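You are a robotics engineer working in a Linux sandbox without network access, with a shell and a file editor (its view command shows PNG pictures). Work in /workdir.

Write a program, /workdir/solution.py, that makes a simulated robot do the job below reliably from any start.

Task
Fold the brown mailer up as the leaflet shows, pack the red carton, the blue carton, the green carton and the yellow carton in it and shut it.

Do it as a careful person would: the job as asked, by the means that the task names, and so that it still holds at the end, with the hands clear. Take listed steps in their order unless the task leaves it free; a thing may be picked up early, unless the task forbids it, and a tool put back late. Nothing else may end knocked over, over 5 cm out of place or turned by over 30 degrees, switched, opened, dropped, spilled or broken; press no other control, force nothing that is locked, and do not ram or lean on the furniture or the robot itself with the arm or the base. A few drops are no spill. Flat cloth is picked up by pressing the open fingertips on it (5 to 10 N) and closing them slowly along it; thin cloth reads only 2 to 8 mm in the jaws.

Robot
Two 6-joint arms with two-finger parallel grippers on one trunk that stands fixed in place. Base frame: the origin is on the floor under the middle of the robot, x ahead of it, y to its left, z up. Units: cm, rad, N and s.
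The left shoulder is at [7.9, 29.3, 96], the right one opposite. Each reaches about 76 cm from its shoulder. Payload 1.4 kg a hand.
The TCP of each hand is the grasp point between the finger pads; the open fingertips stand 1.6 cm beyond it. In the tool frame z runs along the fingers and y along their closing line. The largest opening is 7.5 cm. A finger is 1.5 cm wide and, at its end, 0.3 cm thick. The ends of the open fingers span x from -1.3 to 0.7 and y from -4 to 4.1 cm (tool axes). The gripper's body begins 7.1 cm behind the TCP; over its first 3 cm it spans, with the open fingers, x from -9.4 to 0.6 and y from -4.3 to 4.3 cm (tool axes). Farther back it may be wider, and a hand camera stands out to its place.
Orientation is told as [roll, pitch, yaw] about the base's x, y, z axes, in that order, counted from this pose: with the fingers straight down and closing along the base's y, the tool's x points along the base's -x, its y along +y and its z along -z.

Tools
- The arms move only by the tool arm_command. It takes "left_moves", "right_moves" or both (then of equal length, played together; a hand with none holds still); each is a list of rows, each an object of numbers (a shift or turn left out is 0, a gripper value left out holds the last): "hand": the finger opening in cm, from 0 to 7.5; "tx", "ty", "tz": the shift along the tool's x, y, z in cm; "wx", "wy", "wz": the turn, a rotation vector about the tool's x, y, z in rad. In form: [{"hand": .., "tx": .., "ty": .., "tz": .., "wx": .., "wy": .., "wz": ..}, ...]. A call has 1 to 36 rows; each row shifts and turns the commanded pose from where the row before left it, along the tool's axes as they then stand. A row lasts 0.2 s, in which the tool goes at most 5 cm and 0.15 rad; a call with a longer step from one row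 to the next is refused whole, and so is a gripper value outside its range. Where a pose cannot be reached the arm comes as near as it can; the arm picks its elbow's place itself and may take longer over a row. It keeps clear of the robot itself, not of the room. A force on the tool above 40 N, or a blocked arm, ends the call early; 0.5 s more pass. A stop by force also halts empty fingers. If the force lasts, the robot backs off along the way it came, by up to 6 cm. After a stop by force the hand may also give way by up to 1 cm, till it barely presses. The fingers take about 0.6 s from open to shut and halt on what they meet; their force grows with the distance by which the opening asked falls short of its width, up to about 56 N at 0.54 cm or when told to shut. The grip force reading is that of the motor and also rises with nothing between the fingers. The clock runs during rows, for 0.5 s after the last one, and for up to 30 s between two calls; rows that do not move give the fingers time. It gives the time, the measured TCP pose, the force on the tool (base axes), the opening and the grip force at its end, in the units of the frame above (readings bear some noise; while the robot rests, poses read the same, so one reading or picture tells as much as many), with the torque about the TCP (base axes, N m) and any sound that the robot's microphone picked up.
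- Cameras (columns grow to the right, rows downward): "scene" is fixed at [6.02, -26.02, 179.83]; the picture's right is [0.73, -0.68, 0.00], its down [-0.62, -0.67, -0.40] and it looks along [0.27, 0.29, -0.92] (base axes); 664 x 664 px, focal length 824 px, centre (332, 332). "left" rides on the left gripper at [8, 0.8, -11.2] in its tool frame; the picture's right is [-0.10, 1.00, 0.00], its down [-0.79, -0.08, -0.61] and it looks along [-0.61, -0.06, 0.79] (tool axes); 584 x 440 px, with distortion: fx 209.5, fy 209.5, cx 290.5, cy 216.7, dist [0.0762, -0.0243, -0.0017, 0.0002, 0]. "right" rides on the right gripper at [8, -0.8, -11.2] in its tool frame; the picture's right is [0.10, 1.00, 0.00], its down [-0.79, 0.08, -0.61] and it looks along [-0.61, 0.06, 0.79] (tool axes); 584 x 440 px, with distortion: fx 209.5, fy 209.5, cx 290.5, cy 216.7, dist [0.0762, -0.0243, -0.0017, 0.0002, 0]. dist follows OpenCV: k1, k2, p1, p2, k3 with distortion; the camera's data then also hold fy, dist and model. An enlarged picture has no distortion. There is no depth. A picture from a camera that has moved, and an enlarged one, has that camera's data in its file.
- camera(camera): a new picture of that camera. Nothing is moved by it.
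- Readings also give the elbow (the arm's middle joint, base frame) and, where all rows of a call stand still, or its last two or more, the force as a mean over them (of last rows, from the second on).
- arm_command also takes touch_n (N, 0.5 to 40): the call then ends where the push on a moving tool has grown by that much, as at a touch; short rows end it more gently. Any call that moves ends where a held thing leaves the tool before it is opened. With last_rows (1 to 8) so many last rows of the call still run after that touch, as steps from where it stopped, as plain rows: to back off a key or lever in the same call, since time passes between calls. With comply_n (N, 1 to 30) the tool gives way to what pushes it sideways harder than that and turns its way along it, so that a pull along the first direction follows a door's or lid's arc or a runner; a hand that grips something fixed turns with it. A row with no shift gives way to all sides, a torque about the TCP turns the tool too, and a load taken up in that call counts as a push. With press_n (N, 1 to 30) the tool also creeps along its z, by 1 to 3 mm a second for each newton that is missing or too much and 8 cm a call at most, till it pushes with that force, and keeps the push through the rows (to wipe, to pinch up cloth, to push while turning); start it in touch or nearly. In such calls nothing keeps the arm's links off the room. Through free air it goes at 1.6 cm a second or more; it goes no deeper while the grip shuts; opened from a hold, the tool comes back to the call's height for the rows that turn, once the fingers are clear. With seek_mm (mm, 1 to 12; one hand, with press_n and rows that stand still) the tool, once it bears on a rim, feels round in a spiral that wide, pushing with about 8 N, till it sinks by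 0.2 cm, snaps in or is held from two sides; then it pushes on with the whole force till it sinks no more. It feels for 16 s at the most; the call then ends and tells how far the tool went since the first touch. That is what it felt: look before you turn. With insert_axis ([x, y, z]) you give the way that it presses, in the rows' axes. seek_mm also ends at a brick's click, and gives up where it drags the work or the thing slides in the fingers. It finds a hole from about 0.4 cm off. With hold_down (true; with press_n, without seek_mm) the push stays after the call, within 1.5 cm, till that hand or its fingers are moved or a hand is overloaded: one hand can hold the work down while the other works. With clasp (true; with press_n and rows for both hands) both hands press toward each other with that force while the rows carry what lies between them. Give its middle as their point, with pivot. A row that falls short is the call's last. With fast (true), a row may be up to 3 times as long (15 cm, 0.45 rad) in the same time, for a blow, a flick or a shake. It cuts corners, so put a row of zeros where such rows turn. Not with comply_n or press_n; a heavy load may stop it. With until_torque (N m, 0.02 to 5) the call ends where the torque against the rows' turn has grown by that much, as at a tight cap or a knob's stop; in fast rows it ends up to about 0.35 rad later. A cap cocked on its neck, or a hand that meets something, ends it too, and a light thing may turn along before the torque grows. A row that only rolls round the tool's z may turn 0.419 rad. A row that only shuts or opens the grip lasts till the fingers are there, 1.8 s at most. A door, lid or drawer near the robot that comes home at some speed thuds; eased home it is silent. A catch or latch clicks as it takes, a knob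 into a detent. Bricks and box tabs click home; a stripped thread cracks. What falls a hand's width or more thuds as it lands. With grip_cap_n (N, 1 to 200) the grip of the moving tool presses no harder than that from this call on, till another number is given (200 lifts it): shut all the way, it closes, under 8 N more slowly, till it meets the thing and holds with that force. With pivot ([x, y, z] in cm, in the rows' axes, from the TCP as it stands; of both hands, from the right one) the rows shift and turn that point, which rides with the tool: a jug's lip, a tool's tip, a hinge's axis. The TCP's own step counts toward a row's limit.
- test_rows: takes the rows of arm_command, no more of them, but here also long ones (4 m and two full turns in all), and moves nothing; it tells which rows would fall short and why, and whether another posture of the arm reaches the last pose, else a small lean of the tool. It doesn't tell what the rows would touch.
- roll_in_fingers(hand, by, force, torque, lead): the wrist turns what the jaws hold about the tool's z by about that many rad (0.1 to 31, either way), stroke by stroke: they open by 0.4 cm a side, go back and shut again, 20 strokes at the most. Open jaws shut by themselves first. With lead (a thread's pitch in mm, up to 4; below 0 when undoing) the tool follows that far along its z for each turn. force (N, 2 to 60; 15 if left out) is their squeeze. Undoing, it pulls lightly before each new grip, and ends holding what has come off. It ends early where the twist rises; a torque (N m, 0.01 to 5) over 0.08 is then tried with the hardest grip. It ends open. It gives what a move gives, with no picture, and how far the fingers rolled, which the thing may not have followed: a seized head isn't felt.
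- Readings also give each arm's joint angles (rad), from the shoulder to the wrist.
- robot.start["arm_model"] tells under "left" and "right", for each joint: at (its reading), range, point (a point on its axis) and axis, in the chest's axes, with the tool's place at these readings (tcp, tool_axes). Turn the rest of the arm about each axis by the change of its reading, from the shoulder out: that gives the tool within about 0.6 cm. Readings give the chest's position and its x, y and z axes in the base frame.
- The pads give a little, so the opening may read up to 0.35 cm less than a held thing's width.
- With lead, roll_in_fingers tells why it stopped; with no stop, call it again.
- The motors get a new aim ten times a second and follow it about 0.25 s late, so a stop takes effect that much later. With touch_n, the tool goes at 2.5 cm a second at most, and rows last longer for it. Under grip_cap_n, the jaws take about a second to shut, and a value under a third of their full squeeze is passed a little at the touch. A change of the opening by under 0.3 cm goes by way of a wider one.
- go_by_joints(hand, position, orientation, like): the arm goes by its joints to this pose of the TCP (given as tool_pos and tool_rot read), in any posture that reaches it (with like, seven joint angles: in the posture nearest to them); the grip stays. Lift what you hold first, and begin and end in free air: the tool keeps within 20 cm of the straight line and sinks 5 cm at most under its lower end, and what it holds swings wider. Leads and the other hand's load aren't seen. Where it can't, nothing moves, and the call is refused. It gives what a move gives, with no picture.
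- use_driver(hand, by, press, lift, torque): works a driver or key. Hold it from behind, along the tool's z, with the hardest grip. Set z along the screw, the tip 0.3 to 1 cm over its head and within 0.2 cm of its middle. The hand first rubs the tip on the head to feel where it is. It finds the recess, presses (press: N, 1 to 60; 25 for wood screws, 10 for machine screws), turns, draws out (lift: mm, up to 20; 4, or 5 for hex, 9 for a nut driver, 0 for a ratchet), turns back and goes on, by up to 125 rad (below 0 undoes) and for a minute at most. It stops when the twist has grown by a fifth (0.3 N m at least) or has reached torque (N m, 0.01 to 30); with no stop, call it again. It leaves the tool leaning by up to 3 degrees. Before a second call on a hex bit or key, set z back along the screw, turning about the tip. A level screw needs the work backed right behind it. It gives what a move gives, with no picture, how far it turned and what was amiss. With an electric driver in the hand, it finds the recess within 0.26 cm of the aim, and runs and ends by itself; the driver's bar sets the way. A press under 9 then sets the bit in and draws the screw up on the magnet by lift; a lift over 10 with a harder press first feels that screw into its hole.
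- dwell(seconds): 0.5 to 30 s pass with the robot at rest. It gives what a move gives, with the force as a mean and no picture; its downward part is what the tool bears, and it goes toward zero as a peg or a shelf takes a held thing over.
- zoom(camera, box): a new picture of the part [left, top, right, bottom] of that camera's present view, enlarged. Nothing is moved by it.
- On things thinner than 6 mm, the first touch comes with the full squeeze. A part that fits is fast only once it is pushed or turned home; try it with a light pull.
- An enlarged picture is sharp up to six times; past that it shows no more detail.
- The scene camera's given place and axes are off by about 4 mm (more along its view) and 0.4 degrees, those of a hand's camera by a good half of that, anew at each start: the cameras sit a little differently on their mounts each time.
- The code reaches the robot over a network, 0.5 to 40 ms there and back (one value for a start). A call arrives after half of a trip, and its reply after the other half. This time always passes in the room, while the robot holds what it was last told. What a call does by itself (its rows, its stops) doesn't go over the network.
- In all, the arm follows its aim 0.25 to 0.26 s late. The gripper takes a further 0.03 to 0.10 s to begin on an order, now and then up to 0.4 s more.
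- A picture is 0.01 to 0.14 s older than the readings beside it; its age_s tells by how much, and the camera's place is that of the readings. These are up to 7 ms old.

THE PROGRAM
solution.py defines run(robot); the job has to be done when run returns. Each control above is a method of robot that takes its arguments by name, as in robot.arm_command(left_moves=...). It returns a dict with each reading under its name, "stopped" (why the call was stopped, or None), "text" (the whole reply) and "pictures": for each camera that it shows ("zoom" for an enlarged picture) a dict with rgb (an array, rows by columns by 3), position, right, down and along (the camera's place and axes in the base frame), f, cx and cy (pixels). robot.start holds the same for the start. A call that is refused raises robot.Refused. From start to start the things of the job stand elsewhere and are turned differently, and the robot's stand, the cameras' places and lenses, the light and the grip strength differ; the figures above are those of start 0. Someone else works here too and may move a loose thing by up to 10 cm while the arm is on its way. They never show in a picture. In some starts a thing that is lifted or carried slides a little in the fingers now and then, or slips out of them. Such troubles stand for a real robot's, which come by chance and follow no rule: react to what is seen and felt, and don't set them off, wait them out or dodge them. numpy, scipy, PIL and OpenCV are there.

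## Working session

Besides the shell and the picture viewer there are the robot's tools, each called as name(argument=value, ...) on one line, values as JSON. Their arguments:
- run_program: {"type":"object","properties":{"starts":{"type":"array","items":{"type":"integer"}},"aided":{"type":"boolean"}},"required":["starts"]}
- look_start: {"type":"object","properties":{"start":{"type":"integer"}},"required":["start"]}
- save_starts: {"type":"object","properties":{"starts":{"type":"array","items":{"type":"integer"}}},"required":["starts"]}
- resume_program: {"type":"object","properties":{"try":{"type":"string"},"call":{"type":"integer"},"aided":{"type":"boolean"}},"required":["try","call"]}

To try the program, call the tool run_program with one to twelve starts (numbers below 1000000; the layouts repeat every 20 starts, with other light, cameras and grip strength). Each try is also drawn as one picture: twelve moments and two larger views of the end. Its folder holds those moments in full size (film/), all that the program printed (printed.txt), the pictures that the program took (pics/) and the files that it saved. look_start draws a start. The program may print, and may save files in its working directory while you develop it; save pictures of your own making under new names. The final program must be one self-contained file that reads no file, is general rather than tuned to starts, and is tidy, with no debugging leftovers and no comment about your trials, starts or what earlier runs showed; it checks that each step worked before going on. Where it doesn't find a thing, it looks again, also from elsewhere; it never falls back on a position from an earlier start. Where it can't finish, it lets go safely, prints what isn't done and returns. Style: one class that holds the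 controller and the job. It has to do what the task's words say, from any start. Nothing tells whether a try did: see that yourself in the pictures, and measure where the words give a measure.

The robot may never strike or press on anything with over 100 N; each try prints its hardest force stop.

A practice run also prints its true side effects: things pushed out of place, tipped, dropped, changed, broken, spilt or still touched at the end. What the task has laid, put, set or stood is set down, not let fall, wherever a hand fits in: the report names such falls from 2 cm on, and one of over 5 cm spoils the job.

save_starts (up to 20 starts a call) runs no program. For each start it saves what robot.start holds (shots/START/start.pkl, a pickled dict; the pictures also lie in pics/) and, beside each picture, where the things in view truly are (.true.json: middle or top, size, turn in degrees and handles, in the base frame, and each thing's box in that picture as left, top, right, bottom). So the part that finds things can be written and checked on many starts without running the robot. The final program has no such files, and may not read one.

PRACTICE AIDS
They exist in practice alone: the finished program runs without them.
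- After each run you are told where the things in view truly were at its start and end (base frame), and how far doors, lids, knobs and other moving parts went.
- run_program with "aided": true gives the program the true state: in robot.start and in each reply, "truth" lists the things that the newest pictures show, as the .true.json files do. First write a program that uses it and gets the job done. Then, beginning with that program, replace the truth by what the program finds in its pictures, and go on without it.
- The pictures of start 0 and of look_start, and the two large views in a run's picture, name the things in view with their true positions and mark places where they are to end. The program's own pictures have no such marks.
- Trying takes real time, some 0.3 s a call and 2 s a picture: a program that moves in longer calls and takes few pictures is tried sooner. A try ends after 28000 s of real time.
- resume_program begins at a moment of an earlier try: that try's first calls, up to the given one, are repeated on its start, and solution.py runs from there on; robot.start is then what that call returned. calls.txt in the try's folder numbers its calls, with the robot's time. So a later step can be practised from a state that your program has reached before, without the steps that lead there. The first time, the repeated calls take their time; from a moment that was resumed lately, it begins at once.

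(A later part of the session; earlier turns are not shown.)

```bash
cd /workdir && for n in 0 12 14 18; do echo "#### $n"; awk '/MARK 8/{f=1} f' runs/076_start$n/log.txt | awk '/lowering/{g=1} g' | grep -v withdraw | awk '{print} /tuck_in.*@-4.2/{exit}' | cut -c1-140; done
```

```text
#### 0
-- lowering the lid
  look 612 36.4,0.9,0.4 | err -0.1,0.1,0.4
615 938 approach l @4.4,-1.5,19.3 e-0.2,-0.0,-0.0 F-6,2,-1 w4.16 STRAIN7 box 36.5,0.8,0.0/0
616 940 lower_lid l @4.7,-1.5,15.3 e-0.5,0.1,0.0 F-6,2,6 w1.93 STRAIN5 box 36.6,0.8,0.0/0 Lid=4 T=103
617 943 lower_lid l @1.0,-1.5,14.4 e-0.4,0.1,-0.3 F2,-1,3 w2.14  box 36.6,0.8,0.0/0 Lid=25 T=99
  look 618 36.5,0.9,0.4 | err -0.1,0.1,0.4
620 950 lower_lid l @-3.5,-1.5,10.4 e-0.6,0.3,-0.5 F1,-3,0 w1.93  box 36.6,0.8,0.0/0 Lid=63 T=69
621 951 lower_lid l @-2.5,-1.5,11.8 e0.7,-0.5,0.2 F-2,3,0 w1.93  box 37.7,0.1,4.0/0 Lid=48
  look 624 37.5,0.2,3.8 [Lid=34] [T=65] | err -0.1,0.1,0.8
-- tucking the lid in
627 962 approach r @8.5,0.0,2.2 e-0.4,-0.2,0.3 F-5,-0,2 w0.01  box 37.6,0.1,3.0/0
628 963 tuck_in r @6.0,-0.0,2.2 e-0.0,-0.3,-0.0 F5,1,-3 w0.01  box 37.6,0.1,3.0/0
629 967 approach l @-0.7,-1.5,18.2 e-0.1,-0.0,-0.0 F-3,3,-1 w5.46  box 37.5,0.1,3.0/0
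630 969 tuck_in l @-0.7,-1.5,13.2 e-0.5,0.2,-0.1 F-1,1,3 w5.52  box 37.5,0.1,3.0/0 T=70
631 970 tuck_in l @-0.8,-1.5,11.9 e0.6,-0.3,0.0 F-5,2,2 w5.21  box 37.7,0.0,3.0/0 Lid=39 T=81
632 971 tuck_in l @-0.8,-1.5,11.9 e0.2,-0.1,-0.1 F-4,1,1 w5.21  box 37.7,0.0,3.0/0 T=76
633 972 tuck_in l @-0.7,-1.5,11.6 e-0.4,0.3,-0.2 F3,-2,2 w4.73  box 37.7,0.0,3.0/0 Lid=45
634 973 tuck_in l @-0.7,-1.5,11.6 e-0.2,0.3,-0.2 F-2,0,2 w4.73  box 37.7,0.0,3.0/0 T=84
635 974 tuck_in l @-0.7,-1.5,11.6 e-0.1,0.3,-0.2 F1,-1,3 w4.74  box 37.7,0.0,3.0/0 T=87
636 974 tuck_in l @-0.7,-1.5,11.3 e-0.1,0.3,-0.1 F1,-2,2 w4.35  box 37.8,0.0,3.0/0 T=99
637 975 tuck_in l @-0.7,-1.5,11.3 e0.0,0.3,-0.1 F0,-2,2 w4.35  box 37.8,0.0,3.0/0 T=101
638 976 tuck_in l @-1.4,-1.5,10.1 e-0.0,0.4,-0.1 F-2,-1,3 w4.35  box 37.8,0.0,3.0/0 Lid=55 T=105
639 978 tuck_in l @-1.8,-1.5,9.2 e-0.1,0.3,-0.1 F-2,-2,2 w3.91  box 37.8,0.0,3.0/0 Lid=62 T=110
640 978 tuck_in l @-1.8,-1.5,9.2 e0.1,0.3,-0.1 F-3,-1,2 w3.91  box 37.9,0.0,3.0/0
641 979 tuck_in l @-1.8,-1.5,9.2 e0.1,0.3,-0.1 F-6,1,2 w3.91  box 37.9,0.0,3.0/0 T=114
642 980 tuck_in l @-2.2,-1.5,8.3 e0.1,0.4,-0.1 F-4,-3,0 w3.91  box 37.9,0.0,3.0/0 Lid=69
643 981 tuck_in l @-2.2,-1.5,8.3 e0.2,0.3,-0.1 F-4,-2,2 w3.91  box 37.9,0.0,3.0/0
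644 982 tuck_in l @-2.5,-1.5,7.6 e0.2,0.4,-0.1 F-3,-1,1 w3.91  box 37.9,0.0,3.0/0 Lid=74
645 984 tuck_in l @-3.3,-1.5,7.3 e0.6,-0.2,0.2 F-1,1,3 w4.74  box 38.1,-0.2,3.0/0 Lid=70 T=100
646 989 tuck_in l @-4.2,-1.5,6.8 e0.9,-0.1,-0.3 F4,-2,3 w5.63  box 38.0,-0.1,3.0/0 Lid=91 T=88
#### 12
-- lowering the lid
  look 638 37.2,2.7,1.2 | err -0.0,0.2,0.2
641 932 approach l @4.4,-1.5,19.3 e-0.0,0.1,-0.1 F-6,3,-1 w4.25 STRAIN7 box 37.2,2.5,1.0/0
642 934 lower_lid l @4.7,-1.5,15.3 e-0.5,0.2,0.0 F-7,0,6 w1.87  box 37.3,2.5,1.0/0 Lid=3 T=102
643 936 lower_lid l @1.0,-1.5,14.4 e-0.3,0.1,-0.2 F4,-1,4 w1.95  box 37.3,2.5,1.0/0 Lid=23 T=105
  look 644 37.2,2.6,1.2 | err -0.1,0.1,0.2
  !! stopped in row 9 (left hand): the held thing left the tool; the commanded pose is now the measured one
647 944 lower_lid l @-3.5,-1.5,10.4 e-1.0,0.7,-0.5 F2,-2,1 w1.84  box 37.0,2.6,0.0/0 Lid=63 T=70
648 945 lower_lid l @-2.5,-1.5,11.8 e0.3,-0.3,0.1 F-1,2,-0 w1.84  box 38.4,1.8,4.0/0 Lid=50 T=67
  look 652 38.3,2.0,4.6 [Lid=35] [T=66] | err -0.0,0.2,0.6
-- tucking the lid in
656 958 approach r @8.5,-0.0,2.2 e-0.4,0.2,0.2 F-4,1,1 w0.00  box 38.3,1.8,4.0/0
657 959 tuck_in r @6.0,-0.0,2.2 e-0.2,0.1,-0.2 F4,-0,-3 w0.00  box 38.2,1.8,4.0/0
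658 963 approach l @-0.7,-1.5,18.1 e-0.1,-0.1,0.1 F-3,3,-1 w5.48  box 38.2,1.8,4.0/0
659 965 tuck_in l @-0.7,-1.5,13.1 e-0.4,0.2,0.0 F-1,1,3 w5.48  box 38.2,1.8,4.0/0 T=69
660 966 tuck_in l @-0.9,-1.5,11.9 e0.4,-0.2,-0.0 F-6,2,1 w5.22  box 38.3,1.8,4.0/0 Lid=41 T=80
661 967 tuck_in l @-0.9,-1.5,11.9 e0.3,-0.1,0.0 F-4,2,1 w5.19  box 38.3,1.8,4.0/0 T=75
662 967 tuck_in l @-0.9,-1.5,11.9 e0.1,0.0,0.0 F-5,3,1 w5.19  box 38.3,1.8,4.0/0 T=72
663 968 tuck_in l @-0.7,-1.5,11.6 e-0.4,0.3,-0.2 F2,-2,3 w4.73  box 38.4,1.8,4.0/0 Lid=48
664 969 tuck_in l @-0.7,-1.5,11.6 e-0.2,0.2,-0.2 F-3,2,1 w4.74  box 38.5,1.8,4.0/0
665 970 tuck_in l @-0.7,-1.5,11.6 e-0.2,0.3,-0.2 F1,-2,2 w4.74  box 38.5,1.8,4.0/0
666 971 tuck_in l @-0.7,-1.5,11.3 e-0.4,0.3,-0.0 F-0,-3,3 w4.37  box 38.5,1.8,4.0/0 T=83
667 972 tuck_in l @-0.7,-1.5,11.3 e-0.2,0.3,-0.1 F-5,2,3 w4.38  box 38.5,1.8,4.0/0 T=89
668 972 tuck_in l @-0.7,-1.5,11.3 e-0.1,0.3,-0.1 F-1,-2,3 w4.38  box 38.5,1.8,4.0/0 T=95
669 973 tuck_in l @-1.4,-1.5,10.1 e-0.3,0.4,-0.1 F-3,-2,4 w4.42  box 38.5,1.8,4.0/0 Lid=60
670 974 tuck_in l @-1.4,-1.5,10.1 e-0.2,0.4,-0.1 F-3,-1,4 w4.42  box 38.5,1.8,4.0/0 T=99
671 975 tuck_in l @-1.4,-1.5,10.1 e-0.2,0.4,-0.1 F-6,1,3 w4.42  box 38.5,1.8,4.0/0
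672 976 tuck_in l @-1.8,-1.5,9.2 e-0.5,0.4,-0.2 F-5,-2,3 w3.84  box 38.6,1.8,4.0/0 Lid=68 T=104
673 977 tuck_in l @-1.8,-1.5,9.2 e-0.4,0.5,-0.3 F-6,-2,2 w3.87  box 38.6,1.8,4.0/0
674 977 tuck_in l @-1.8,-1.5,9.2 e-0.4,0.5,-0.3 F-7,-2,2 w3.87  box 38.6,1.8,4.0/0
675 978 tuck_in l @-2.2,-1.5,8.3 e-0.5,0.4,-0.3 F-6,-2,1 w3.83  box 38.6,1.8,4.0/0 Lid=76
676 979 tuck_in l @-2.2,-1.5,8.3 e-0.5,0.4,-0.3 F-5,-2,1 w3.87  box 38.6,1.8,4.0/0
677 980 tuck_in l @-2.2,-1.5,8.3 e-0.5,0.4,-0.3 F-5,-2,1 w3.87  box 38.6,1.8,4.0/0
678 981 tuck_in l @-2.5,-1.5,7.6 e-0.4,0.4,-0.4 F-4,-1,1 w3.84  box 38.6,1.8,4.0/0 Lid=81
679 982 tuck_in l @-2.5,-1.5,7.6 e-0.4,0.4,-0.3 F-4,-2,1 w3.84  box 38.6,1.8,4.0/0
680 982 tuck_in l @-2.5,-1.5,7.6 e-0.4,0.4,-0.3 F-5,-2,-0 w3.84  box 38.6,1.8,4.0/0
681 984 tuck_in l @-3.3,-1.5,7.3 e-0.1,0.2,-0.1 F-3,3,1 w4.71  box 39.0,1.7,3.0/0 Lid=77 T=98
682 989 tuck_in l @-4.2,-1.5,6.8 e0.6,0.1,-0.2 F-2,2,3 w5.70  box 38.9,1.7,3.0/0 Lid=92 T=88
#### 14
-- lowering the lid
  look 563 37.3,0.7,1.6 | err -0.0,0.1,-0.4
566 874 approach l @4.4,-1.5,19.3 e-0.2,0.5,-0.0 F-6,3,-2 w4.15 STRAIN11 box 37.3,0.6,2.0/0
567 876 lower_lid l @4.7,-1.5,15.3 e-0.8,0.5,0.1 F-7,2,5 w1.86 STRAIN13 box 37.3,0.6,2.0/0 Lid=5 T=98
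568 879 lower_lid l @1.0,-1.5,14.4 e-0.5,0.4,-0.2 F5,-2,5 w1.88  box 37.3,0.6,2.0/0 Lid=24
  look 569 37.3,0.5,1.7 | err 0.0,-0.1,-0.3
  !! stopped in row 6 (left hand): the held thing left the tool; the commanded pose is now the measured one
572 886 lower_lid l @-3.5,-1.5,10.4 e-0.9,0.6,-0.5 F2,-1,1 w1.82  box 37.2,0.6,2.0/0 Lid=63 T=65
573 887 lower_lid l @-2.5,-1.5,11.8 e0.3,-0.1,-0.0 F-2,2,0 w1.82  box 38.4,0.0,6.0/0 Lid=50
  look 577 38.4,0.1,6.4 [Lid=36] [T=64] | err -0.0,0.1,0.4
-- tucking the lid in
581 899 approach r @8.5,-0.0,2.2 e-0.5,0.1,0.3 F-2,0,2 w0.01  box 38.4,0.0,6.0/0
582 900 tuck_in r @6.0,-0.0,2.2 e-0.2,0.1,-0.1 F5,-0,-3 w0.01  box 38.2,0.0,6.0/0
583 904 approach l @-0.7,-1.5,18.2 e-0.1,0.3,0.3 F-3,2,-1 w5.50  box 38.2,0.0,6.0/0
584 906 tuck_in l @-0.7,-1.5,13.2 e-0.4,0.4,0.0 F-1,1,3 w5.51  box 38.2,0.0,6.0/0 T=66
585 907 tuck_in l @-0.9,-1.5,11.9 e0.5,-0.2,0.1 F-5,2,0 w5.09  box 38.3,-0.1,6.0/0 Lid=42 T=74
586 908 tuck_in l @-0.9,-1.5,11.9 e0.3,-0.0,0.1 F-4,2,1 w5.12  box 38.3,-0.1,6.0/0 T=70
587 909 tuck_in l @-0.9,-1.5,11.9 e0.1,0.1,0.0 F-2,1,1 w5.12  box 38.3,-0.1,6.0/0
588 910 tuck_in l @-0.7,-1.5,11.6 e-0.4,0.4,-0.1 F4,-3,2 w4.73  box 38.3,-0.1,6.0/0 Lid=49
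589 911 tuck_in l @-0.7,-1.5,11.6 e-0.0,0.2,-0.1 F-3,2,2 w4.73  box 38.5,-0.1,6.0/0
590 912 tuck_in l @-0.7,-1.5,11.3 e-0.1,0.1,-0.1 F2,-4,2 w4.36  box 38.5,-0.1,6.0/0 Lid=56 T=63
591 913 tuck_in l @-1.4,-1.5,10.1 e-0.3,0.4,-0.2 F-1,-2,2 w4.36  box 38.6,-0.1,6.0/0 Lid=67
592 914 tuck_in l @-1.4,-1.5,10.1 e-0.2,0.3,-0.2 F-1,-4,2 w4.35  box 38.6,-0.1,6.0/0
593 914 tuck_in l @-1.4,-1.5,10.1 e-0.2,0.2,-0.1 F-1,-3,3 w4.35  box 38.6,-0.1,6.0/0
594 916 tuck_in l @-1.8,-1.5,9.2 e-0.4,0.2,-0.1 F-3,-3,2 w3.93  box 38.7,-0.1,5.0/0 Lid=74
595 916 tuck_in l @-1.8,-1.5,9.2 e-0.3,0.2,-0.2 F-8,2,2 w3.95  box 38.7,-0.1,5.0/0
596 917 tuck_in l @-1.8,-1.5,9.2 e-0.2,0.2,-0.1 F-6,1,2 w3.95  box 38.8,-0.1,5.0/0
597 918 tuck_in l @-2.2,-1.5,8.3 e-0.3,0.3,-0.2 F-4,-2,2 w3.94  box 38.8,-0.1,5.0/0 Lid=81
598 919 tuck_in l @-2.2,-1.5,8.3 e-0.2,0.1,-0.1 F-5,-3,2 w3.95  box 38.9,-0.1,5.0/0
599 920 tuck_in l @-2.2,-1.5,8.3 e-0.2,0.1,-0.1 F-5,-2,2 w3.94  box 38.9,-0.1,5.0/0
600 920 tuck_in l @-2.5,-1.5,7.6 e-0.1,-0.3,0.2 F-6,-3,3 w3.94  box 38.9,-0.1,5.0/0 Lid=84 T=48
601 921 tuck_in l @-2.5,-1.5,7.6 e-0.1,-0.3,0.2 F-6,-2,5 w3.94  box 38.9,-0.1,5.0/0
602 922 tuck_in l @-2.5,-1.5,7.6 e-0.1,-0.4,0.2 F-7,-2,4 w3.94  box 38.9,-0.1,5.0/0
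603 924 tuck_in l @-3.3,-1.5,7.3 e0.5,-0.1,0.3 F-1,2,2 w4.72  box 37.2,-0.2,1.0/0
604 929 tuck_in l @-4.2,-1.5,6.8 e1.0,-0.0,0.2 F-2,2,8 w5.57  box 36.8,-0.2,2.0/0
#### 18
-- lowering the lid
  look 561 37.2,-4.5,0.5 | err -0.1,0.0,-0.5
564 823 approach r @4.4,-1.5,19.3 e-0.1,0.2,0.2 F-6,2,-2 w4.19 STRAIN10 box 37.3,-4.5,1.0/0
565 826 lower_lid r @4.7,-1.5,15.3 e-0.6,0.4,-0.0 F2,-2,8 w1.63 STRAIN7 box 37.4,-4.5,1.0/0 Lid=4 T=110
566 828 lower_lid r @1.0,-1.5,14.4 e-0.1,0.2,-0.2 F4,-2,5 w1.88  box 37.4,-4.5,1.0/0 Lid=22 T=108
  look 567 37.3,-4.4,0.6 | err -0.1,0.1,-0.4
569 835 lower_lid r @-3.5,-1.5,10.4 e-0.6,0.5,-0.4 F1,-1,2 w1.80  box 37.4,-4.5,1.0/0 Lid=63 T=69
570 836 lower_lid r @-2.5,-1.5,11.8 e0.8,-0.3,0.4 F-2,2,1 w1.80  box 38.7,-3.9,-5.0/0 Lid=48 T=67
  look 573 38.4,-3.9,-4.1 [Lid=35] [T=66] | err -0.1,0.0,-0.1
-- tucking the lid in
576 847 approach l @8.5,-0.0,2.2 e-0.4,-0.2,0.2 F-4,1,2 w0.00  box 38.5,-3.9,-4.0/0
577 848 tuck_in l @6.0,-0.0,2.2 e-0.3,-0.1,-0.2 F5,-1,-3 w0.00  box 38.3,-3.9,-4.0/0
578 852 approach r @-0.7,-1.5,18.2 e-0.0,0.2,0.1 F-3,2,-1 w5.44  box 38.3,-3.9,-4.0/0
579 854 tuck_in r @-0.7,-1.5,13.2 e-0.3,0.4,0.1 F-0,1,2 w5.44  box 38.3,-3.9,-4.0/0
580 855 tuck_in r @-0.8,-1.5,12.0 e0.7,-0.1,0.2 F-5,1,1 w5.20  box 38.4,-3.9,-4.0/0 Lid=41 T=78
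581 856 tuck_in r @-0.8,-1.5,12.0 e0.4,0.2,0.1 F-3,2,1 w5.17  box 38.4,-3.9,-4.0/0 T=73
582 857 tuck_in r @-0.8,-1.5,12.0 e0.1,0.1,0.0 F-4,2,1 w5.17  box 38.4,-3.9,-4.0/0
583 858 tuck_in r @-0.7,-1.5,11.6 e-0.5,0.4,-0.1 F3,-2,1 w4.68  box 38.4,-3.9,-4.0/0 Lid=48
584 858 tuck_in r @-0.7,-1.5,11.6 e-0.4,0.4,-0.1 F1,-1,2 w4.69  box 38.5,-3.9,-4.0/0
585 859 tuck_in r @-0.7,-1.5,11.6 e0.2,0.1,0.2 F-4,2,2 w4.69  box 38.5,-3.9,-4.0/0
586 860 tuck_in r @-0.7,-1.5,11.3 e-0.2,0.4,-0.1 F1,-2,2 w4.32  box 38.5,-3.9,-4.0/0 Lid=56 T=66
587 861 tuck_in r @-0.7,-1.5,11.3 e-0.1,0.2,-0.0 F-6,1,2 w4.32  box 38.5,-3.9,-4.0/0
588 862 tuck_in r @-1.4,-1.5,10.1 e-0.4,0.5,-0.1 F-0,-1,3 w4.32  box 38.5,-3.9,-4.0/0 Lid=67
589 863 tuck_in r @-1.4,-1.5,10.1 e-0.3,0.3,-0.2 F-4,2,1 w4.33  box 38.6,-3.8,-4.0/0
590 863 tuck_in r @-1.4,-1.5,10.1 e-0.3,0.3,-0.2 F-6,-0,1 w4.34  box 38.7,-3.8,-4.0/0
591 864 tuck_in r @-1.8,-1.5,9.2 e-0.4,0.5,-0.2 F-3,-2,3 w3.88  box 38.8,-3.8,-3.0/0 Lid=75
592 865 tuck_in r @-1.8,-1.5,9.2 e-0.4,0.5,-0.2 F-4,-1,2 w3.89  box 38.8,-3.8,-3.0/0
593 866 tuck_in r @-1.8,-1.5,9.2 e-0.4,0.5,-0.2 F-5,-0,2 w3.89  box 38.8,-3.8,-3.0/0
594 867 tuck_in r @-2.2,-1.5,8.3 e-0.5,0.4,-0.2 F-5,-1,2 w3.89  box 38.8,-3.8,-3.0/0 Lid=81 T=61
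595 868 tuck_in r @-2.2,-1.5,8.3 e-0.4,0.3,-0.2 F-7,1,2 w3.88  box 38.8,-3.8,-3.0/0
596 868 tuck_in r @-2.2,-1.5,8.3 e-0.4,0.3,-0.2 F-5,-2,1 w3.88  box 38.8,-3.8,-3.0/0
597 869 tuck_in r @-2.5,-1.5,7.6 e-0.3,-0.3,0.2 F-8,-1,6 w3.89  box 38.9,-3.8,-3.0/0 Lid=84 T=45
598 870 tuck_in r @-2.5,-1.5,7.6 e-0.2,-0.3,0.3 F-6,-0,5 w3.89  box 38.9,-3.8,-3.0/0
599 871 tuck_in r @-2.5,-1.5,7.6 e-0.2,-0.3,0.3 F-7,-1,5 w3.89  box 38.9,-3.8,-3.0/0
600 873 tuck_in r @-3.3,-1.5,7.3 e1.0,-0.2,0.5 F-1,2,4 w4.67  box 38.3,-3.7,-2.0/4 T=52
601 878 tuck_in r @-4.2,-1.5,6.8 e0.9,-0.0,0.3 F-3,2,10 w5.62  box 37.8,-3.5,1.0/0 T=47
```

```bash
cd /workdir && cat src/a_model.py src/c_see.py
```

```text
def between(first, second, part):
    """The waypoint a part of the way from one to another."""
    return Way(first.p + part * (second.p - first.p),
               rotation(part * rotation_vector(second.R @ first.R.T)) @ first.R, second.grip)


def corners(middle, half):
    return middle + np.array(list(product((-1, 1), repeat=3))) * half


def hand_parts(grip):
    """The corners of the convex parts of a hand, in its tool axes from the tip."""
    sections = [(0, -0.55, 0.2), (-2.7, -3.15, 0.75), (-4.8, -5.3, 1.5), (-6.6, -9.4, 2.2), (-7.8, -9.4, 2.4)]
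    parts = [np.array([(x, side * (grip / 2 + y), z) for z, back, thick in pair for x in (0.6, back) for y in (0, thick)])
             for side in SIDES for pair in zip(sections, sections[1:])]
    return parts + [corners(vec(-4.4, 0, -8.6), vec(5, 4.3, 0.8)), corners(vec(-4.4, 0, -16), vec(3.2, 3.2, 7)),
                    corners(vec(8.7, 0, -13.8), vec(1.4, 2, 1.4)), corners(vec(3, 0, -13.8), vec(5, 1, 0.8))]


@cache
def hand_points(grip):
    """Points all over a hand, in its tool axes from the tip."""
    return np.vstack([(part + part[:, None]).reshape(-1, 3) / 2 for part in hand_parts(grip)])


# A box that stands on the table: its (x, y, yaw) and its length, width and height.
Block = namedtuple('Block', 'pose size')
BEAM = Block(vec(0, 0, 0), vec(37.5, 200, 14))   # the robot's own, with the distance that it keeps from it


def block_points(block):
    origin, axes = frame(block.pose)
    return origin + np.array(list(product((-0.5, 0, 0.5), (-0.5, 0, 0.5), (0, 1)))) * block.size @ axes.T


def gap(points, block):
    """How far the nearest of some points is outside a block."""
    origin, axes = frame(block.pose)
    return (np.abs((points - origin) @ axes) - block.size * vec(0.5, 0.5, 1)).max(1).min()


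def off_beam(way):
    """A waypoint in the base frame, leant back as far as it takes to keep the hand off the robot's beam."""
    for back in range(0, 50, 2):
        R = turn(y=back) @ way.R
        if gap(way.p + hand_points(0) @ R.T, BEAM) > 0:
            break
    return way._replace(R=R)


# A panel of the flat blank: what it hangs on, a point and the axis of that hinge, and its outline.
Panel = namedtuple('Panel', 'parent pivot axis outline')


def make_panels():
    def flat(*points):
        return np.array([(u, v, 0.0) for u, v in points])

    def doubled(mirror, *points):
        return np.r_[flat(*points), flat(*points)[::-1] * (1 - 2 * mirror)]
    panels = {
        'base': Panel(None, HALF_U * U, V, doubled(V, (-HALF_U, HALF_V), (HALF_U, HALF_V))),
        'front': Panel('base', -HALF_U * U, V, doubled(V, (-HALF_U, 8.53), (-10.62, 8.53), (-10.62, 1.08),
                                                       (-10.08, 0.93), (-9.6, 0.4))),
        'back': Panel('base', HALF_U * U, -V, doubled(V, (HALF_U, 8.53), (10.65, 8.53))),
        'lid': Panel('back', 10.65 * U, -V, doubled(V, (10.65, 7.75), (20.55, 7.75))),
        'tuck': Panel('lid', 20.55 * U, -V, doubled(V, (20.55, 7.25), (23.15, 7.25), (24, 7.08), (24.72, 6.6),
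                                                    (25.2, 5.88), (25.37, 5.03)))}
    ear = flat((10.43, 8.53), (10.27, 10.75), (8.83, 13.22), (5.8, 13.22), (5.42, 12.85), (5.42, 8.53))
    wing = flat((10.87, 7.75), (11, 8.4), (11.35, 9.2), (11.85, 9.9), (12.8, 10.8), (13.85, 11.55), (15, 12.3),
                (18.25, 12.3), (19.85, 7.75))
    for s in SIDES:
        for name, parent, v, outline in (
                ('front ear', 'front', EAR_V, ear * (1 - 2 * U)), ('back ear', 'back', EAR_V, ear),
                ('outer', 'base', HALF_V, doubled(U, (HALF_U, HALF_V), (5.28, 9.4), (5.28, 14.38))),
                ('top', ('outer', s), 14.33, doubled(U, (4.87, 14.38), (4.84, 15))),
                ('inner', ('top', s), 15, doubled(U, (4.84, 15), (4.56, 20.31), (1, 20.31), (0.8, 20.6))),
                ('wing', 'lid', WING_V, wing)):
            panels[name, s] = Panel(parent, s * v * V, s * U, outline * vec(1, s, 1))
    return panels


PANELS = make_panels()
HINGES = list(PANELS)                           # that of the base is its tipping about the back crease

# Points along the outlines of the flat panels, with the ways along and out of the outline.
Edges = namedtuple('Edges', 'panel point along out')


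def index_panels():
    """The panels' edges, a map of the flat blank in mm, and which hinges carry each panel."""
    edges, chart, carries = [], np.full((600, 600), -1, 'i2'), np.eye(len(PANELS))
    for k, panel in enumerate(PANELS.values()):
        outline = panel.outline
        sense = np.sign(np.cross(outline, np.roll(outline, -1, 0))[:, 2].sum())
        for start, side in zip(outline, np.roll(outline, -1, 0) - outline):
            count = int(np.linalg.norm(side) / 0.6)
            edges += [(k, start + side * (n + 0.5) / count, unit(side), sense * np.cross(unit(side), Z))
                      for n in range(count)]
        cv2.fillPoly(chart, [np.round((outline[:, :2] + 30) * 10).astype('i4')], k)
        if panel.parent:
            carries[k] += carries[HINGES.index(panel.parent)]
    return Edges(*map(np.array, zip(*edges))), chart, carries


EDGES, PANEL_MAP, CARRIES = index_panels()


def shape_of(state):
    """Origin and axes of every panel, from the mailer's x, y, yaw and its hinges' angles."""
    origin, axes = frame(state)
    frames = {None: (origin + CARD / 2 * Z, axes)}
    for (name, panel), angle in zip(PANELS.items(), state[3:]):
        origin, axes = frames[panel.parent]
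        bent = axes @ turn(*panel.axis * angle)
        frames[name] = origin + (axes - bent) @ panel.pivot, bent
    return tuple(np.array([frames[name][part] for name in PANELS]) for part in (0, 1))



    # ------------------------------------------------------------------ seeing

    def solids(self):
        """The corners of the robot's convex parts."""
        parts = [corners(vec(5, y, 82.9), vec(11.8, 6, 3)) for y in range(-36, 37, 12)]
        for s in SIDES:
            p, R = self.hand_pose(s)
            parts += [p + part @ R.T for part in hand_parts(self.width(s))]
            _, shoulder, elbow, wrist, hand, _ = forward(self.arm[s], self.read_joints(s))[2]
            parts += [np.r_[corners(a, 3.6), corners(b, 3.6)]
                      for a, b in ((shoulder, elbow), (elbow + 5 * Z, wrist), (wrist, hand))]
        return parts

    def camera(self, eye):
        """A camera as it really stands, and its axes as the robot gives them."""
        if eye == SCENE:
            return self.scene, self.given_scene.R
        arm = self.arm[eye]
        return mounted(arm.lens, *self.hand_pose(eye), arm.fit), self.read_pose(eye)[1] @ arm.lens.R

    def view(self, eye, points=None):
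        """Takes a picture: the whole one, or an enlarged one of the part that holds some points."""
        camera, given = self.camera(eye)
        if points is None:
            picture = self.robot.camera(camera=NAME[eye])['pictures'][NAME[eye]]
        else:
            pixels = project(camera, points)
            low = np.clip(pixels.min(0), 0, camera.size - 80)
            box = np.r_[low, np.clip(pixels.max(0), low + 80, camera.size)].astype(int).tolist()
            picture = self.robot.zoom(camera=NAME[eye], box=box)['pictures']['zoom']
        taken = camera_of(picture)
        return view_of(picture, self.grey[eye], taken._replace(p=camera.p, R=camera.R @ given.T @ taken.R), self.solids())

    def state(self):
        return np.r_[self.box, list(self.fold.values())]

    def eyes(self):
        """The scene camera and those of the hands that are not at work."""
        return [SCENE] + [s for s in SIDES if not self.arm[s].way_out]

    def mailer_views(self, margin):
        origins, axes = shape_of(self.state())
        points = origins[EDGES.panel] + np.einsum('nij,nj->ni', axes[EDGES.panel], EDGES.point)
        return [self.view(eye, np.vstack([corners(point, vec(margin, margin, 1)) for point in points[::8]]))
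                for eye in self.eyes()]

    def is_latched(self, hinge):
        return hinge[1] in self.latched and hinge[0] != 'wing'

    def slack(self):
        """How far the mailer's x, y, yaw and hinges are likely to have moved since the last look."""
        def play(hinge):
            if self.is_latched(hinge):
                return 0.3
            return 3 if abs(self.fold[hinge]) > 3 or hinge == 'lid' else 0.7
        return np.r_[1.5, 1.5, 5, list(map(play, HINGES))]

    def look(self, *hinges):
        """Finds how the mailer lies and is folded.  The named hinges may be far from where they are thought to be."""
        def adopt(*fits):
            _, matched, state = max(fits, key=lambda fit: fit[0])
            self.box, self.fold = state[:3], dict(zip(HINGES, state[3:]))
            return matched
        expected, slack = self.state(), self.slack()
        hinges = [hinge for hinge in hinges if not self.is_latched(hinge)]
        if adopt(fit_mailer(self.mailer_views(3), expected, slack, hinges)) > 0.72:
            return
        loose = [hinge for hinge, play in zip(HINGES, slack[3:]) if play > 1 or hinge in hinges]
        for spot in (None, vec(-4, 27, 22), vec(4, 20, 30)):
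            for s in self.eyes()[1:] if spot is not None else ():
                self.go(s, Way(spot))
            views = self.mailer_views(14)
            adopt(*[fit_mailer(views, start, slack, hinges) for start in (expected, search_pose(views, expected, 12, 40))])
            views = self.mailer_views(3)
            if adopt(*[fit_mailer(views, self.state(), slack, scan) for scan in (hinges, loose)]) > 0.55:
                return
        raise InterruptedError('the mailer cannot be made out')

    def park(self, s, x=26, y=44, z=23):
        """Takes a hand out to its side of the robot."""
        self.go(s, self.to_box(s, vec(x, s * y, TABLE + z))._replace(grip=7.5))

    def find_blank(self, camera_slack=(0, 0)):
        """Finds the flat blank; with some slack, also corrects the scene camera's place by it."""
        flat = np.zeros(len(HINGES))
        for spot in ((26, 44, 23), (16, 52, 30), (36, 40, 30), (30, 30, 34)):
            for s in SIDES:
                self.park(s, *spot)
            view = self.view(SCENE, corners(vec(41, 0, TABLE), vec(32, 40, 0)))
            state = search_pose([view], np.r_[34, 0, 0, flat], 24, 50)
            state, (view,), ((matched, seen),) = fit_edges(
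                [view], state, np.r_[30, 30, 90, flat], camera_slack, (2, 1.4, 1, 0.6, 0.4, 0.4))
            if matched > max(0.8 * seen, 70):
                self.box, self.scene = state[:3], view.camera
                self.grey[SCENE] *= table_colour(view, state)
                self.note_table()
                return self.find_leaflet(view)
        raise RuntimeError('the mailer was not found')

    def note_table(self):
        """Notes the area in which the blank and the cartons lie."""
        origin, axes = frame(self.box)
        points = np.vstack([origin + EDGES.point @ axes.T, *map(block_points, self.cartons.values())])[:, :2]
        self.table = np.array([points.min(0), points.max(0)])

    def find_leaflet(self, view):
        """Finds the leaflet: its foot, where the table beyond the blank turns white, and its two ends."""
        x, y = np.meshgrid(self.table[1, 0] + np.arange(-1, 16, 0.25), self.box[1] + np.arange(-15, 16))
        light = sample(view, view.light, np.dstack([x, y, np.full_like(x, TABLE)]))
        rise = np.median(np.nan_to_num(light[:, 4:] - light[:, :-4]), axis=0)
        foot = x[0, np.argmax(rise > 0.2) + 3]
        y, z = np.meshgrid(self.box[1] + np.arange(-15, 15, 0.5), np.arange(1, 12))

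        def brightness(offset):
            return sample(view, view.light, np.dstack([foot + 0.5 + z / 4, y + offset, TABLE + z]))
        ends = [brightness(s * (LEAFLET / 2 - 0.7)) - brightness(s * (LEAFLET / 2 + 0.7)) for s in SIDES]
        self.leaflet = vec(foot, y[0, np.nansum(np.clip(ends, -0.3, 0.3), (0, 1)).argmax()])

    def viewpoint(self, s, target, distance, *angles):
        """The waypoint from which a hand's camera looks past the fingers at a point."""
        mirror = vec(1, s, 1)
        R = mirror[:, None] * stance(*angles) * mirror
        return self.to_box(s, target - R @ (distance * vec(-0.25, 0, 0.97) + self.arm[s].lens.p), R)._replace(grip=7.5)

    def calibrate(self, s):
        """Learns where a hand really is from pictures of the flat blank, taken in many postures."""
        arm, sightings = self.arm[s], []
        target = self.to_base(s, Way(vec(5, 1, 0))).p
        for distance, *angles in POSTURES:
            way = self.viewpoint(s, target, distance, *angles)
            way = next((raised for raised in (way._replace(p=way.p + up * Z) for up in range(0, 13, 2))
                        if raised.p[2] > 8 and self.room(s, raised, None) > 3.5), None)
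            if way is None or self.strain(s, way) > 25:
                continue
            self.go(s, way, wait=0.4)
            _, (view,), ((matched, seen),) = fit_edges(
                [self.view(s)], self.state(), 0 * self.state(), (2, 6), (4, 3, 2, 1.4, 1, 0.6, 0.4, 0.4))
            if matched > max(0.85 * seen, 70):
                sightings.append((self.read_joints(s), view.camera))
                arm.fit = fit_arm(arm, sightings)
                self.grey[s] *= table_colour(view, self.state()) ** (1 / len(sightings))
        self.go(s, Way(self.aim(s).p + 6 * Z))
        return len(sightings) >= 9

    def survey(self):
        """Finds the blank, calibrates both hands on it, and finds the cartons."""
        self.find_blank((0.5, 0.5))
        for s in SIDES:
            for _ in range(3):
                before, enough = self.box, self.calibrate(s)
                self.find_blank()
                if enough and np.abs(self.box - before).max() < 0.4:
                    break
                self.arm[s].fit[:] = 0
            else:
                raise RuntimeError(f'the {NAME[s]} hand could not be calibrated')
        self.find_cartons()
        self.note_table()
        self.lead = self.lead_hand()
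        self.choose_work_place()

    def carton_area(self):
        return self.table + vec(-1, 1)[:, None] * vec(10, 20)

    def find_cartons(self, colours=COLOURS):
        """Finds cartons with the scene camera; the hands look from several places for those that are hidden."""
        def is_clear(misfit, carton):
            return misfit < 0.15 or misfit < 0.5 and self.is_packed(carton)
        area = self.carton_area()
        best = {colour: self.see_carton(SCENE, colour, self.cartons.get(colour)) for colour in colours}
        for spot, eye in [(None, SCENE), *product((None, vec(0, 3, 0), vec(10, 16, 0), vec(-2, 16, 0)), SIDES)]:
            missing = [colour for colour in colours if not is_clear(*best[colour])]
            if not missing:
                break
            if spot is not None:
                target = vec(max(self.box[0], 35), self.box[1], TABLE) + spot * vec(1, eye, 1)
                self.approach(eye, self.viewpoint(eye, target, 40, -60, 15, 15))
            elif eye != SCENE:
                self.withdraw(eye)
            wide = self.view(eye, corners(vec(*area.mean(0), TABLE), vec(*np.ptp(area, axis=0) / 2, 0)))
            for colour in missing:
                found = self.see_carton(eye, colour, fit_carton(wide, colour, area)[1])
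                best[colour] = min(best[colour], found, key=lambda pair: pair[0])
            if spot is not None:
                self.withdraw(eye)
        for colour, (misfit, carton) in best.items():
            if misfit > 0.7:
                raise RuntimeError(f'the {colour} carton was not found')
            self.cartons[colour] = carton

    def see_carton(self, eye, colour, guess):
        """Takes a close look at where a carton should be.  Gives the misfit and the block that is seen."""
        if guess is None:
            return np.inf, None
        view = self.view(eye, corners(frame(guess.pose)[0] + Z, vec(6, 6, 2)))
        return fit_carton(view, colour, self.carton_area())
```

```bash
cd /workdir && cat src/e_pack.py
```

```text
    # ------------------------------------------------------------------ cartons

    def obstacles(self, but):
        """Blocks that a hand must keep out of: robot, leaflet, mailer and all cartons but one."""
        x, y = self.leaflet
        blocks = [BEAM] + [Block(vec(x + 10 + z / 4, y, 0), vec(20, LEAFLET + 1, z + 5)) for z in range(0, 30, 5)]
        blocks += [carton for colour, carton in self.cartons.items() if colour != but]
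        if self.fold['back'] > 45:
            lid = self.box + (HALF_U - 0.4) * vec(cos(self.box[2]), sin(self.box[2]), 0)
            blocks += [Block(self.box, vec(11.5, 19, 6.3)), Block(lid, vec(2.5, 25.5, 15)), Block(lid, vec(3.5, 16, 21))]
        return blocks

    def room(self, s, way, colour):
        """How far a hand at a waypoint is from everything but one carton."""
        p, R, grip, _ = self.to_base(s, way)
        points = p + hand_points(grip) @ R.T
        return min(gap(points, block) for block in self.obstacles(colour))

    def route(self, s, start, goal, colour):
        """Waypoints that take a hand to a goal, round the side of the mailer if need be."""
        def room(ways):
            return min(self.room(s, between(a, b, part), colour)
                       for a, b in zip([start] + ways, ways) for part in (0.2, 0.4, 0.6, 0.8, 1))
        routes = [[goal]] + [[way._replace(p=vec(way.p[0], max(way.p[1], v), way.p[2])) for way in (start, goal)] + [goal]
                             for v in (17, 20, 23, 26)]
        return max(routes, key=lambda ways: min(room(ways), 0.8))

    def can_reach(self, s, way, colour, strain):
        """Whether a hand gets to a waypoint at a carton without winding up its wrist, touching or straining."""
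        x, y, _ = self.to_base(s, way).R[:, 1]
        return (-165 < np.degrees(np.arctan2(-s * x, y)) < 80 and self.room(s, way, colour) > 0.3
                and self.strain(s, way) < strain)

    def grasp(self, s, colour, carton, packing):
        """The best grasp by which a hand can take a carton, if there is one.  Only some will do for packing."""
        middle = self.to_box(s, frame(carton.pose)[0]).p + max(carton.size[2] - 1.15, 0.8) * Z
        yaw = s * (carton.pose[2] - self.box[2])
        if packing:
            choices = product((0,), (0,), (20, 12, 28, 35), (0, 180))
        else:
            choices = product((0, 15, -15), (0, 12, -12, 24, -24), (15, 30, 0, 40, 46, -15), (0, 180, 90, 270))
        for roll, skew, lean, side in choices:
            across = carton.size[0 if side % 180 else 1]
            if across > 6 and (roll or abs(skew) > 15):
                continue
            R = turn(z=yaw + side + skew) @ stance(0, lean, roll)
            for grip in (min(across + 2.6, 7.5), across + 1.2):
                way = Way(middle + abs(sin(roll)) * Z, R, grip)
                if self.can_reach(s, way, colour, 2 if packing else 5):
                    return way
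        return None

    def pick(self, s, colour, grasp):
        """Grasps a carton and lifts it a little."""
        above = grasp._replace(p=grasp.p + 5 * Z)
        self.approach(s, *self.route(s, self.aim(s)._replace(grip=7.5), above, colour))
        misfit, seen = self.see_carton(s, colour, self.cartons[colour])
        moved, doubt = seen.pose - self.cartons[colour].pose if seen else None, 1 if misfit < 0.2 else 3.5
        if not seen or np.linalg.norm(moved[:2]) > doubt or abs(sin(moved[2])) > 0.12 * doubt:
            raise InterruptedError(f'the {colour} carton is not where it was')
        if doubt == 1:
            grasp = grasp._replace(p=self.to_box(s, frame(seen.pose)[0]).p + grasp.p[2] * Z)
        self.go(s, grasp, step=1.2)
        self.go(s, Way(grip=0), wait=0.8, grip_cap_n=25)
        if self.width(s) < 1.5:
            raise InterruptedError(f'the fingers missed the {colour} carton')
        self.arm[s].holds = colour
        lifted = Way(grasp.p + 3 * Z, grasp.R, self.width(s))
        self.go(s, Way(lifted.p), step=1.2, carrying=True)
        return lifted

    def bring(self, s, colour, start, goal, *onward):
        """Carries a carton low over the table to a goal, and on through further waypoints."""
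        ways = [Way(way.p, way.R) for way in (*self.route(s, start, goal._replace(grip=start.grip), colour), *onward)]
        self.go(s, *ways, step=2.5, carrying=True)

    def put_down(self, s, way):
        """Sets the held carton down and opens the fingers a little."""
        self.go(s, Way(way.p, way.R), step=0.7, carrying=True)
        self.go(s, Way(grip=min(self.width(s) + 0.85, 7.5)), wait=0.4, grip_cap_n=200)
        self.arm[s].holds, self.arm[s].trail = None, []

    def shift_carton(self, colour, spots):
        """Moves a carton to the first of some spots where it can be picked up well for packing."""
        carton = self.cartons[colour]
        for s in self.hands_for(colour):
            grasp = self.grasp(s, colour, carton, False)
            for spot, spin in product(spots if grasp else (), (0, -30, 30, -60, 60, -90, 90)):
                there = Block(vec(*spot, carton.pose[2] + s * spin), carton.size)
                place = Way(self.to_box(s, frame(there.pose)[0]).p + (grasp.p[2] + 0.1) * Z,
                            turn(z=spin) @ grasp.R, grasp.grip)
                if (min(gap(block_points(there), block) for block in self.obstacles(colour)) > 1
                        and self.can_reach(s, place, colour, 3) and self.grasp(s, colour, there, True)):
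                    self.bring(s, colour, self.pick(s, colour, grasp), place._replace(p=place.p + 3 * Z))
                    self.arm[s].way_out = [Way(place.p + 7 * Z)]
                    self.put_down(s, place)
                    self.cartons[colour] = there
                    return True
        return False

    def hands_for(self, colour):
        """Both hands, the one on a carton's side of the mailer first."""
        return SIDES if self.to_box(LEFT, frame(self.cartons[colour].pose)[0]).p[1] > 0 else SIDES[::-1]

    def first_place(self, work):
        """Where the back wall is raised: short of the work place, and askew, if the leaflet leaves the hand no room."""
        x = np.clip(self.leaflet[0] - 27.5, 32, work[0])
        return vec(x, work[1], np.copysign(4 * max(x + 27.5 - self.leaflet[0], 0), self.box[2]))

    def in_the_way(self, block, work):
        """Whether the blank would meet a block on its way to a work place, or the hands there."""
        points = block_points(block)
        first = self.first_place(work)
        poses = (self.box + first) / 2, first, (first + work) / 2, work
        blocks = [Block(pose, size) for pose in poses for size in (vec(10.6, 41.2, 3), vec(19, 26.5, 3))]
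        by_ear = self.to_base(self.lead, Way(vec(8.2, 14.4, 0))).p
        blocks += [Block(work, vec(7, 45, 3)), Block(vec(*by_ear[:2], self.box[2]), vec(5.5, 4, 3))]
        return min(gap(points, other) for other in blocks) < 0.5

    def choose_work_place(self):
        """Picks where to fold: well on the table, square to the robot and, if possible, clear of the cartons."""
        nearest = max(37.0, self.box[0] - 4.5)
        places = [vec(min(x, self.leaflet[0] - 19), y, 0) for x in (nearest, nearest + 1.5)
                  for y in np.linspace(self.table[0, 1] + 17.5, self.table[1, 1] - 17.5, 15)]
        self.work = min(places, key=lambda place: place[0] + 0.05 * place[1] ** 2 + 0.1 * abs(place[1] - self.box[1])
                        + 4 * sum(self.in_the_way(carton, place) for carton in self.cartons.values()))

    def clear_away(self, colour):
        """Moves a carton out of the work place, to the nearest free spot."""
        carton, (origin, axes) = self.cartons[colour], frame(self.box)
        blank = [(origin + panel.outline @ axes.T)[:, :2].astype('f4') for panel in PANELS.values()]
        spots = [vec(x, y) for x, y in product(*[np.arange(low + 2.5, high - 2.4, 1.0) for low, high in self.table.T])
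                 if max(cv2.pointPolygonTest(outline, (x, y), True) for outline in blank) < -4
                 and not self.in_the_way(Block(vec(x, y, 0), vec(7.5, 7.5, 2)), self.work)]
        return self.shift_carton(colour, sorted(spots, key=lambda spot: np.linalg.norm(spot - carton.pose[:2]))[:60])

    def is_packed(self, carton):
        u, v, _ = self.to_box(LEFT, frame(carton.pose)[0]).p
        return abs(u) < 4.8 and abs(v) < 7.5

    def pack(self, colour):
        """Puts a carton in the next free quarter of the box, if it lies well for that."""
        carton = self.cartons[colour]
        for s in self.hands_for(colour):
            grasp = self.grasp(s, colour, carton, True)
            if grasp:
                break
        else:
            return False
        slots = [(2.2, 3.4, 16), (-1.8, 3.4, 2), (2.2, -3.4, 16), (-1.8, -3.4, 2)]
        for other in filter(self.is_packed, self.cartons.values()):
            taken = self.to_box(s, frame(other.pose)[0]).p[:2]
            slots.remove(min(slots, key=lambda slot: np.linalg.norm((taken - slot[:2]) * (1, 2))))
        u, v, ahead = slots[0]
        lean = np.degrees(np.arccos(-grasp.R[2, 2]))
        level, R, low = stance(-90, 0, lean), stance(-90, ahead, lean), grasp.p[2]
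        beside, over = Way(vec(-1.5, 15.5, low + 7.3), level), Way(vec(min(u, -0.3), v, low + 7.3), R)
        self.bring(s, colour, self.pick(s, colour, grasp), Way(vec(-1.5, 16.5, low + 3), level), beside, over)
        self.arm[s].way_out = [Way(vec(u, v, low) + 4 * turn(y=-ahead) @ Z), over, beside]
        self.settle(s, Way(vec(u - 0.03 * ahead, v, low + 2.9)), step=1.2, carrying=True)
        self.put_down(s, Way(vec(u, v, low + CARD + 0.35), R))
        self.cartons[colour] = Block(vec(*self.to_base(s, Way(vec(u, v, 0))).p[:2], self.box[2] + 90), carton.size)
        return True

    def fetch(self, colour):
        """Brings a carton beside the box, if it can be reached."""
        s = self.hands_for(colour)[0]
        return self.shift_carton(colour, [self.to_base(s, Way(vec(u, v, 0))).p[:2]
                                          for v in (16, 18) for u in (0, -3, 3, 12)])

    def make_way(self, colours):
        """Slides the box as little as it takes for a hand to reach one of some cartons."""
        def clearance(place):
            return min(gap(block_points(self.cartons[colour]), Block(place, vec(11, 18.5, 3))) for colour in colours)

        def helps(place):
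            trial = copy(self)
            trial.box = place
            return (self.table[0, 1] + 13 < place[1] < self.table[1, 1] - 13
                    and place[0] > max(self.table[0, 0] + 7, 30)
                    and min(clearance(place), clearance((self.box + place) / 2)) > min(clearance(self.box), 0.5)
                    and any(trial.grasp(s, colour, self.cartons[colour], False) for s in SIDES for colour in colours))
        shifts = sorted(product((-6, -3, 0, 3), (-8, -4, 0, 4, 8), (0,)), key=np.linalg.norm)[1:]
        self.work = next(filter(helps, self.box * (U + V) + shifts), None)
        if self.work is None:
            raise RuntimeError(f'the {colours[0]} carton cannot be reached')
        self.hold_front(self.near_hand())
        self.free_hands()
        self.find_cartons()
```

```bash
cd /workdir && python3 dev/sum.py 076 17 | fold -w 220 | head -20; echo; grep -n "other arm" runs/076_start10/log.txt | head -3 | cut -c1-250; awk '/MARK 1/{f=1} /MARK 2/{exit} f' runs/076_start10/log.txt | cut -c1-200 | head -50
```

```text
## 17 |1@82 {moving red carton: out of reach, row 1 (row 1: arm would meet other arm; short by 2.7 cm and 0.017 rad)} {moving red carton: out of reach, row 1 (row 1: arm would meet other arm; short by 2.8 cm and 0.0 rad)
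} {freeing right hand: out of reach, row 1 (row 1: arm would meet other arm; short by 0.5 cm and 0.017 rad)} {moving red carton: out of reach, row 1 (row 1: arm would meet other arm; short by 2.6 cm and 0.0 rad)} {freein
g right hand: out of reach, row 1 (row 1: arm would meet other arm; short by 0.4 cm and 0.017 rad)} {moving red carton: red carton is not where it was} {moving red carton: out of reach, row 1 (row 1: arm would meet other
 arm; short by 2.7 cm and 0.0 rad)} {freeing right hand: out of reach, row 1 (row 1: arm would meet other arm; short by 0.6 cm and 0.017 rad)} |2@240 Lbe17 B8 Lbe31 <GUARD 282 pose> B25 Lbe32 B90 |3@309 F48 F89 |4@359 Lb
e80 Lfe79 Rbe77 Rfe80 |5@446 Ro47 Ro90 Lo48 Lo90 |6@540 {moving blue carton: blue carton is not where it was} {"} {"} {"} {"} {"} {"} {"} {"} {"} {"} {"} {"} {moving yellow carton: yellow carton is not where it was} {"} 
{"} {"} {"} {"} {"} {"} {"} {"} END box 36.9,0.4,0.0/0

51:  !! out of reach, approached as far as the arm can: row 12 (row 12: the arm would meet the other arm; short by 2.6 cm and 0.035 rad)
53:moving the blue carton: out of reach, approached as far as the arm can: row 12 (row 12: the arm would meet the other arm; short by 2.6 cm and 0.035 rad)
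62:  !! out of reach, approached as far as the arm can: row 12 (row 12: the arm would meet the other arm; short by 2.5 cm and 0.035 rad)
== MARK 1 call 74 t 83.2 box 41.6,9.3,-25.0/0
75 87 withdraw l @-10.1,21.8,14.0 e-0.1,0.3,-0.1 F-2,-1,-0 w7.50  box 41.6,9.3,-25.0/0
76 90 withdraw r @10.1,21.8,14.0 e-0.0,0.1,0.0 F-4,2,-1 w7.49  box 41.6,9.3,-25.0/0
  !! out of reach, approached as far as the arm can: row 12 (row 12: the arm would meet the other arm; short by 2.6 cm and 0.035 rad)
77 93 approach l @13.0,-15.4,6.5 e0.0,0.0,0.0 F-7,3,-0 w5.78  box 41.6,9.3,-25.0/0
moving the blue carton: out of reach, approached as far as the arm can: row 12 (row 12: the arm would meet the other arm; short by 2.6 cm and 0.035 rad)
78 94 withdraw l @12.1,-14.1,6.5 e-0.6,0.4,-0.6 F6,-4,-1 w5.78  box 41.6,9.3,-25.0/0
79 97 withdraw l @-10.1,21.8,14.0 e-0.4,0.2,0.4 F-2,-3,1 w7.51  box 41.6,9.3,-25.0/0
  look 82 41.5,9.3,-25.0 | err -0.1,0.0,0.0
  see scene 0.02 red 0.3,-0.3,-0.9 
  see scene 0.01 blue -0.1,-0.1,-0.5 
  see scene 0.06 green 0.1,-0.3,-0.6 
  see scene 0.01 yellow -0.2,-0.1,-0.8 
  cartons red 3.5,24.7/171 blue 14.2,-17.3/10 green 11.4,16.5/139 yellow 26.7,-11.3/56
  !! out of reach, approached as far as the arm can: row 12 (row 12: the arm would meet the other arm; short by 2.5 cm and 0.035 rad)
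89 103 approach l @12.9,-15.4,6.4 e0.0,0.0,0.0 F-7,4,0 w5.80  box 41.6,9.3,-25.0/0
moving the blue carton: out of reach, approached as far as the arm can: row 12 (row 12: the arm would meet the other arm; short by 2.5 cm and 0.035 rad)
90 104 withdraw l @12.2,-14.1,6.5 e-0.5,0.3,-0.6 F5,-4,-1 w5.80  box 41.6,9.3,-25.0/0
91 107 withdraw l @-10.1,21.8,14.0 e-0.4,0.0,-0.0 F-2,-4,0 w7.50  box 41.6,9.3,-25.0/0
  look 94 41.5,9.3,-24.9 | err -0.1,0.0,0.1
  see scene 0.01 red 0.2,-0.3,-0.8 
  see scene 0.01 blue -0.1,-0.1,-0.4 
  see scene 0.05 green 0.1,-0.3,-0.7 
  see scene 0.01 yellow -0.2,-0.1,-0.8 
  cartons red 3.5,24.7/171 blue 14.2,-17.3/11 green 11.4,16.5/139 yellow 26.7,-11.3/56
  !! out of reach, approached as far as the arm can: row 12 (row 12: the arm would meet the other arm; short by 2.3 cm and 0.035 rad)
101 113 approach l @13.2,-15.6,6.5 e0.0,0.0,0.0 F-7,4,0 w5.81  box 41.6,9.3,-25.0/0
moving the blue carton: out of reach, approached as far as the arm can: row 12 (row 12: the arm would meet the other arm; short by 2.3 cm and 0.035 rad)
102 114 withdraw l @12.1,-14.1,6.5 e-0.5,0.4,-0.6 F5,-3,-1 w5.81  box 41.6,9.3,-25.0/0
103 117 withdraw l @-10.1,21.8,14.0 e-0.5,0.2,0.2 F-4,-4,-1 w7.49  box 41.6,9.3,-25.0/0
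  look 106 41.5,9.3,-24.9 | err -0.1,0.0,0.1
  see scene 0.02 red 0.3,-0.3,-0.9 
  see scene 0.01 blue -0.1,-0.1,-0.5 
  see scene 0.05 green 0.1,-0.3,-0.5 
  see scene 0.01 yellow -0.2,-0.1,-0.8 
  cartons red 3.5,24.7/171 blue 14.2,-17.3/10 green 11.4,16.5/139 yellow 26.7,-11.3/56
  !! out of reach, approached as far as the arm can: row 12 (row 12: the arm would meet the other arm; short by 2.1 cm and 0.035 rad)
113 123 approach l @13.1,-15.7,6.4 e0.0,0.0,0.0 F-7,5,-0 w5.81  box 41.6,9.3,-25.0/0
moving the blue carton: out of reach, approached as far as the arm can: row 12 (row 12: the arm would meet the other arm; short by 2.1 cm and 0.035 rad)
114 124 withdraw l @12.2,-14.1,6.5 e-0.5,0.4,-0.6 F6,-3,-2 w5.81  box 41.6,9.3,-25.0/0
115 127 withdraw l @-10.1,21.8,14.0 e-0.4,0.0,0.3 F-3,-3,0 w7.51  box 41.6,9.3,-25.0/0
  look 118 41.5,9.3,-24.9 | err -0.1,0.0,0.1
  see scene 0.02 red 0.3,-0.4,-0.9 
  see scene 0.01 blue -0.1,-0.1,-0.5 
  see scene 0.05 green 0.1,-0.3,-0.6 
  see scene 0.01 yellow -0.2,-0.1,-0.8 
  cartons red 3.5,24.7/171 blue 14.2,-17.3/10 green 11.4,16.5/139 yellow 26.7,-11.3/56
  !! out of reach, approached as far as the arm can: row 12 (row 12: the arm would meet the other arm; short by 2.0 cm and 0.035 rad)
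125 133 approach l @13.3,-15.9,6.4 e0.0,0.0,0.0 F-6,2,1 w5.80  box 41.6,9.3,-25.0/0
moving the blue carton: out of reach, approached as far as the arm can: row 12 (row 12: the arm would meet the other arm; short by 2.0 cm and 0.035 rad)
```

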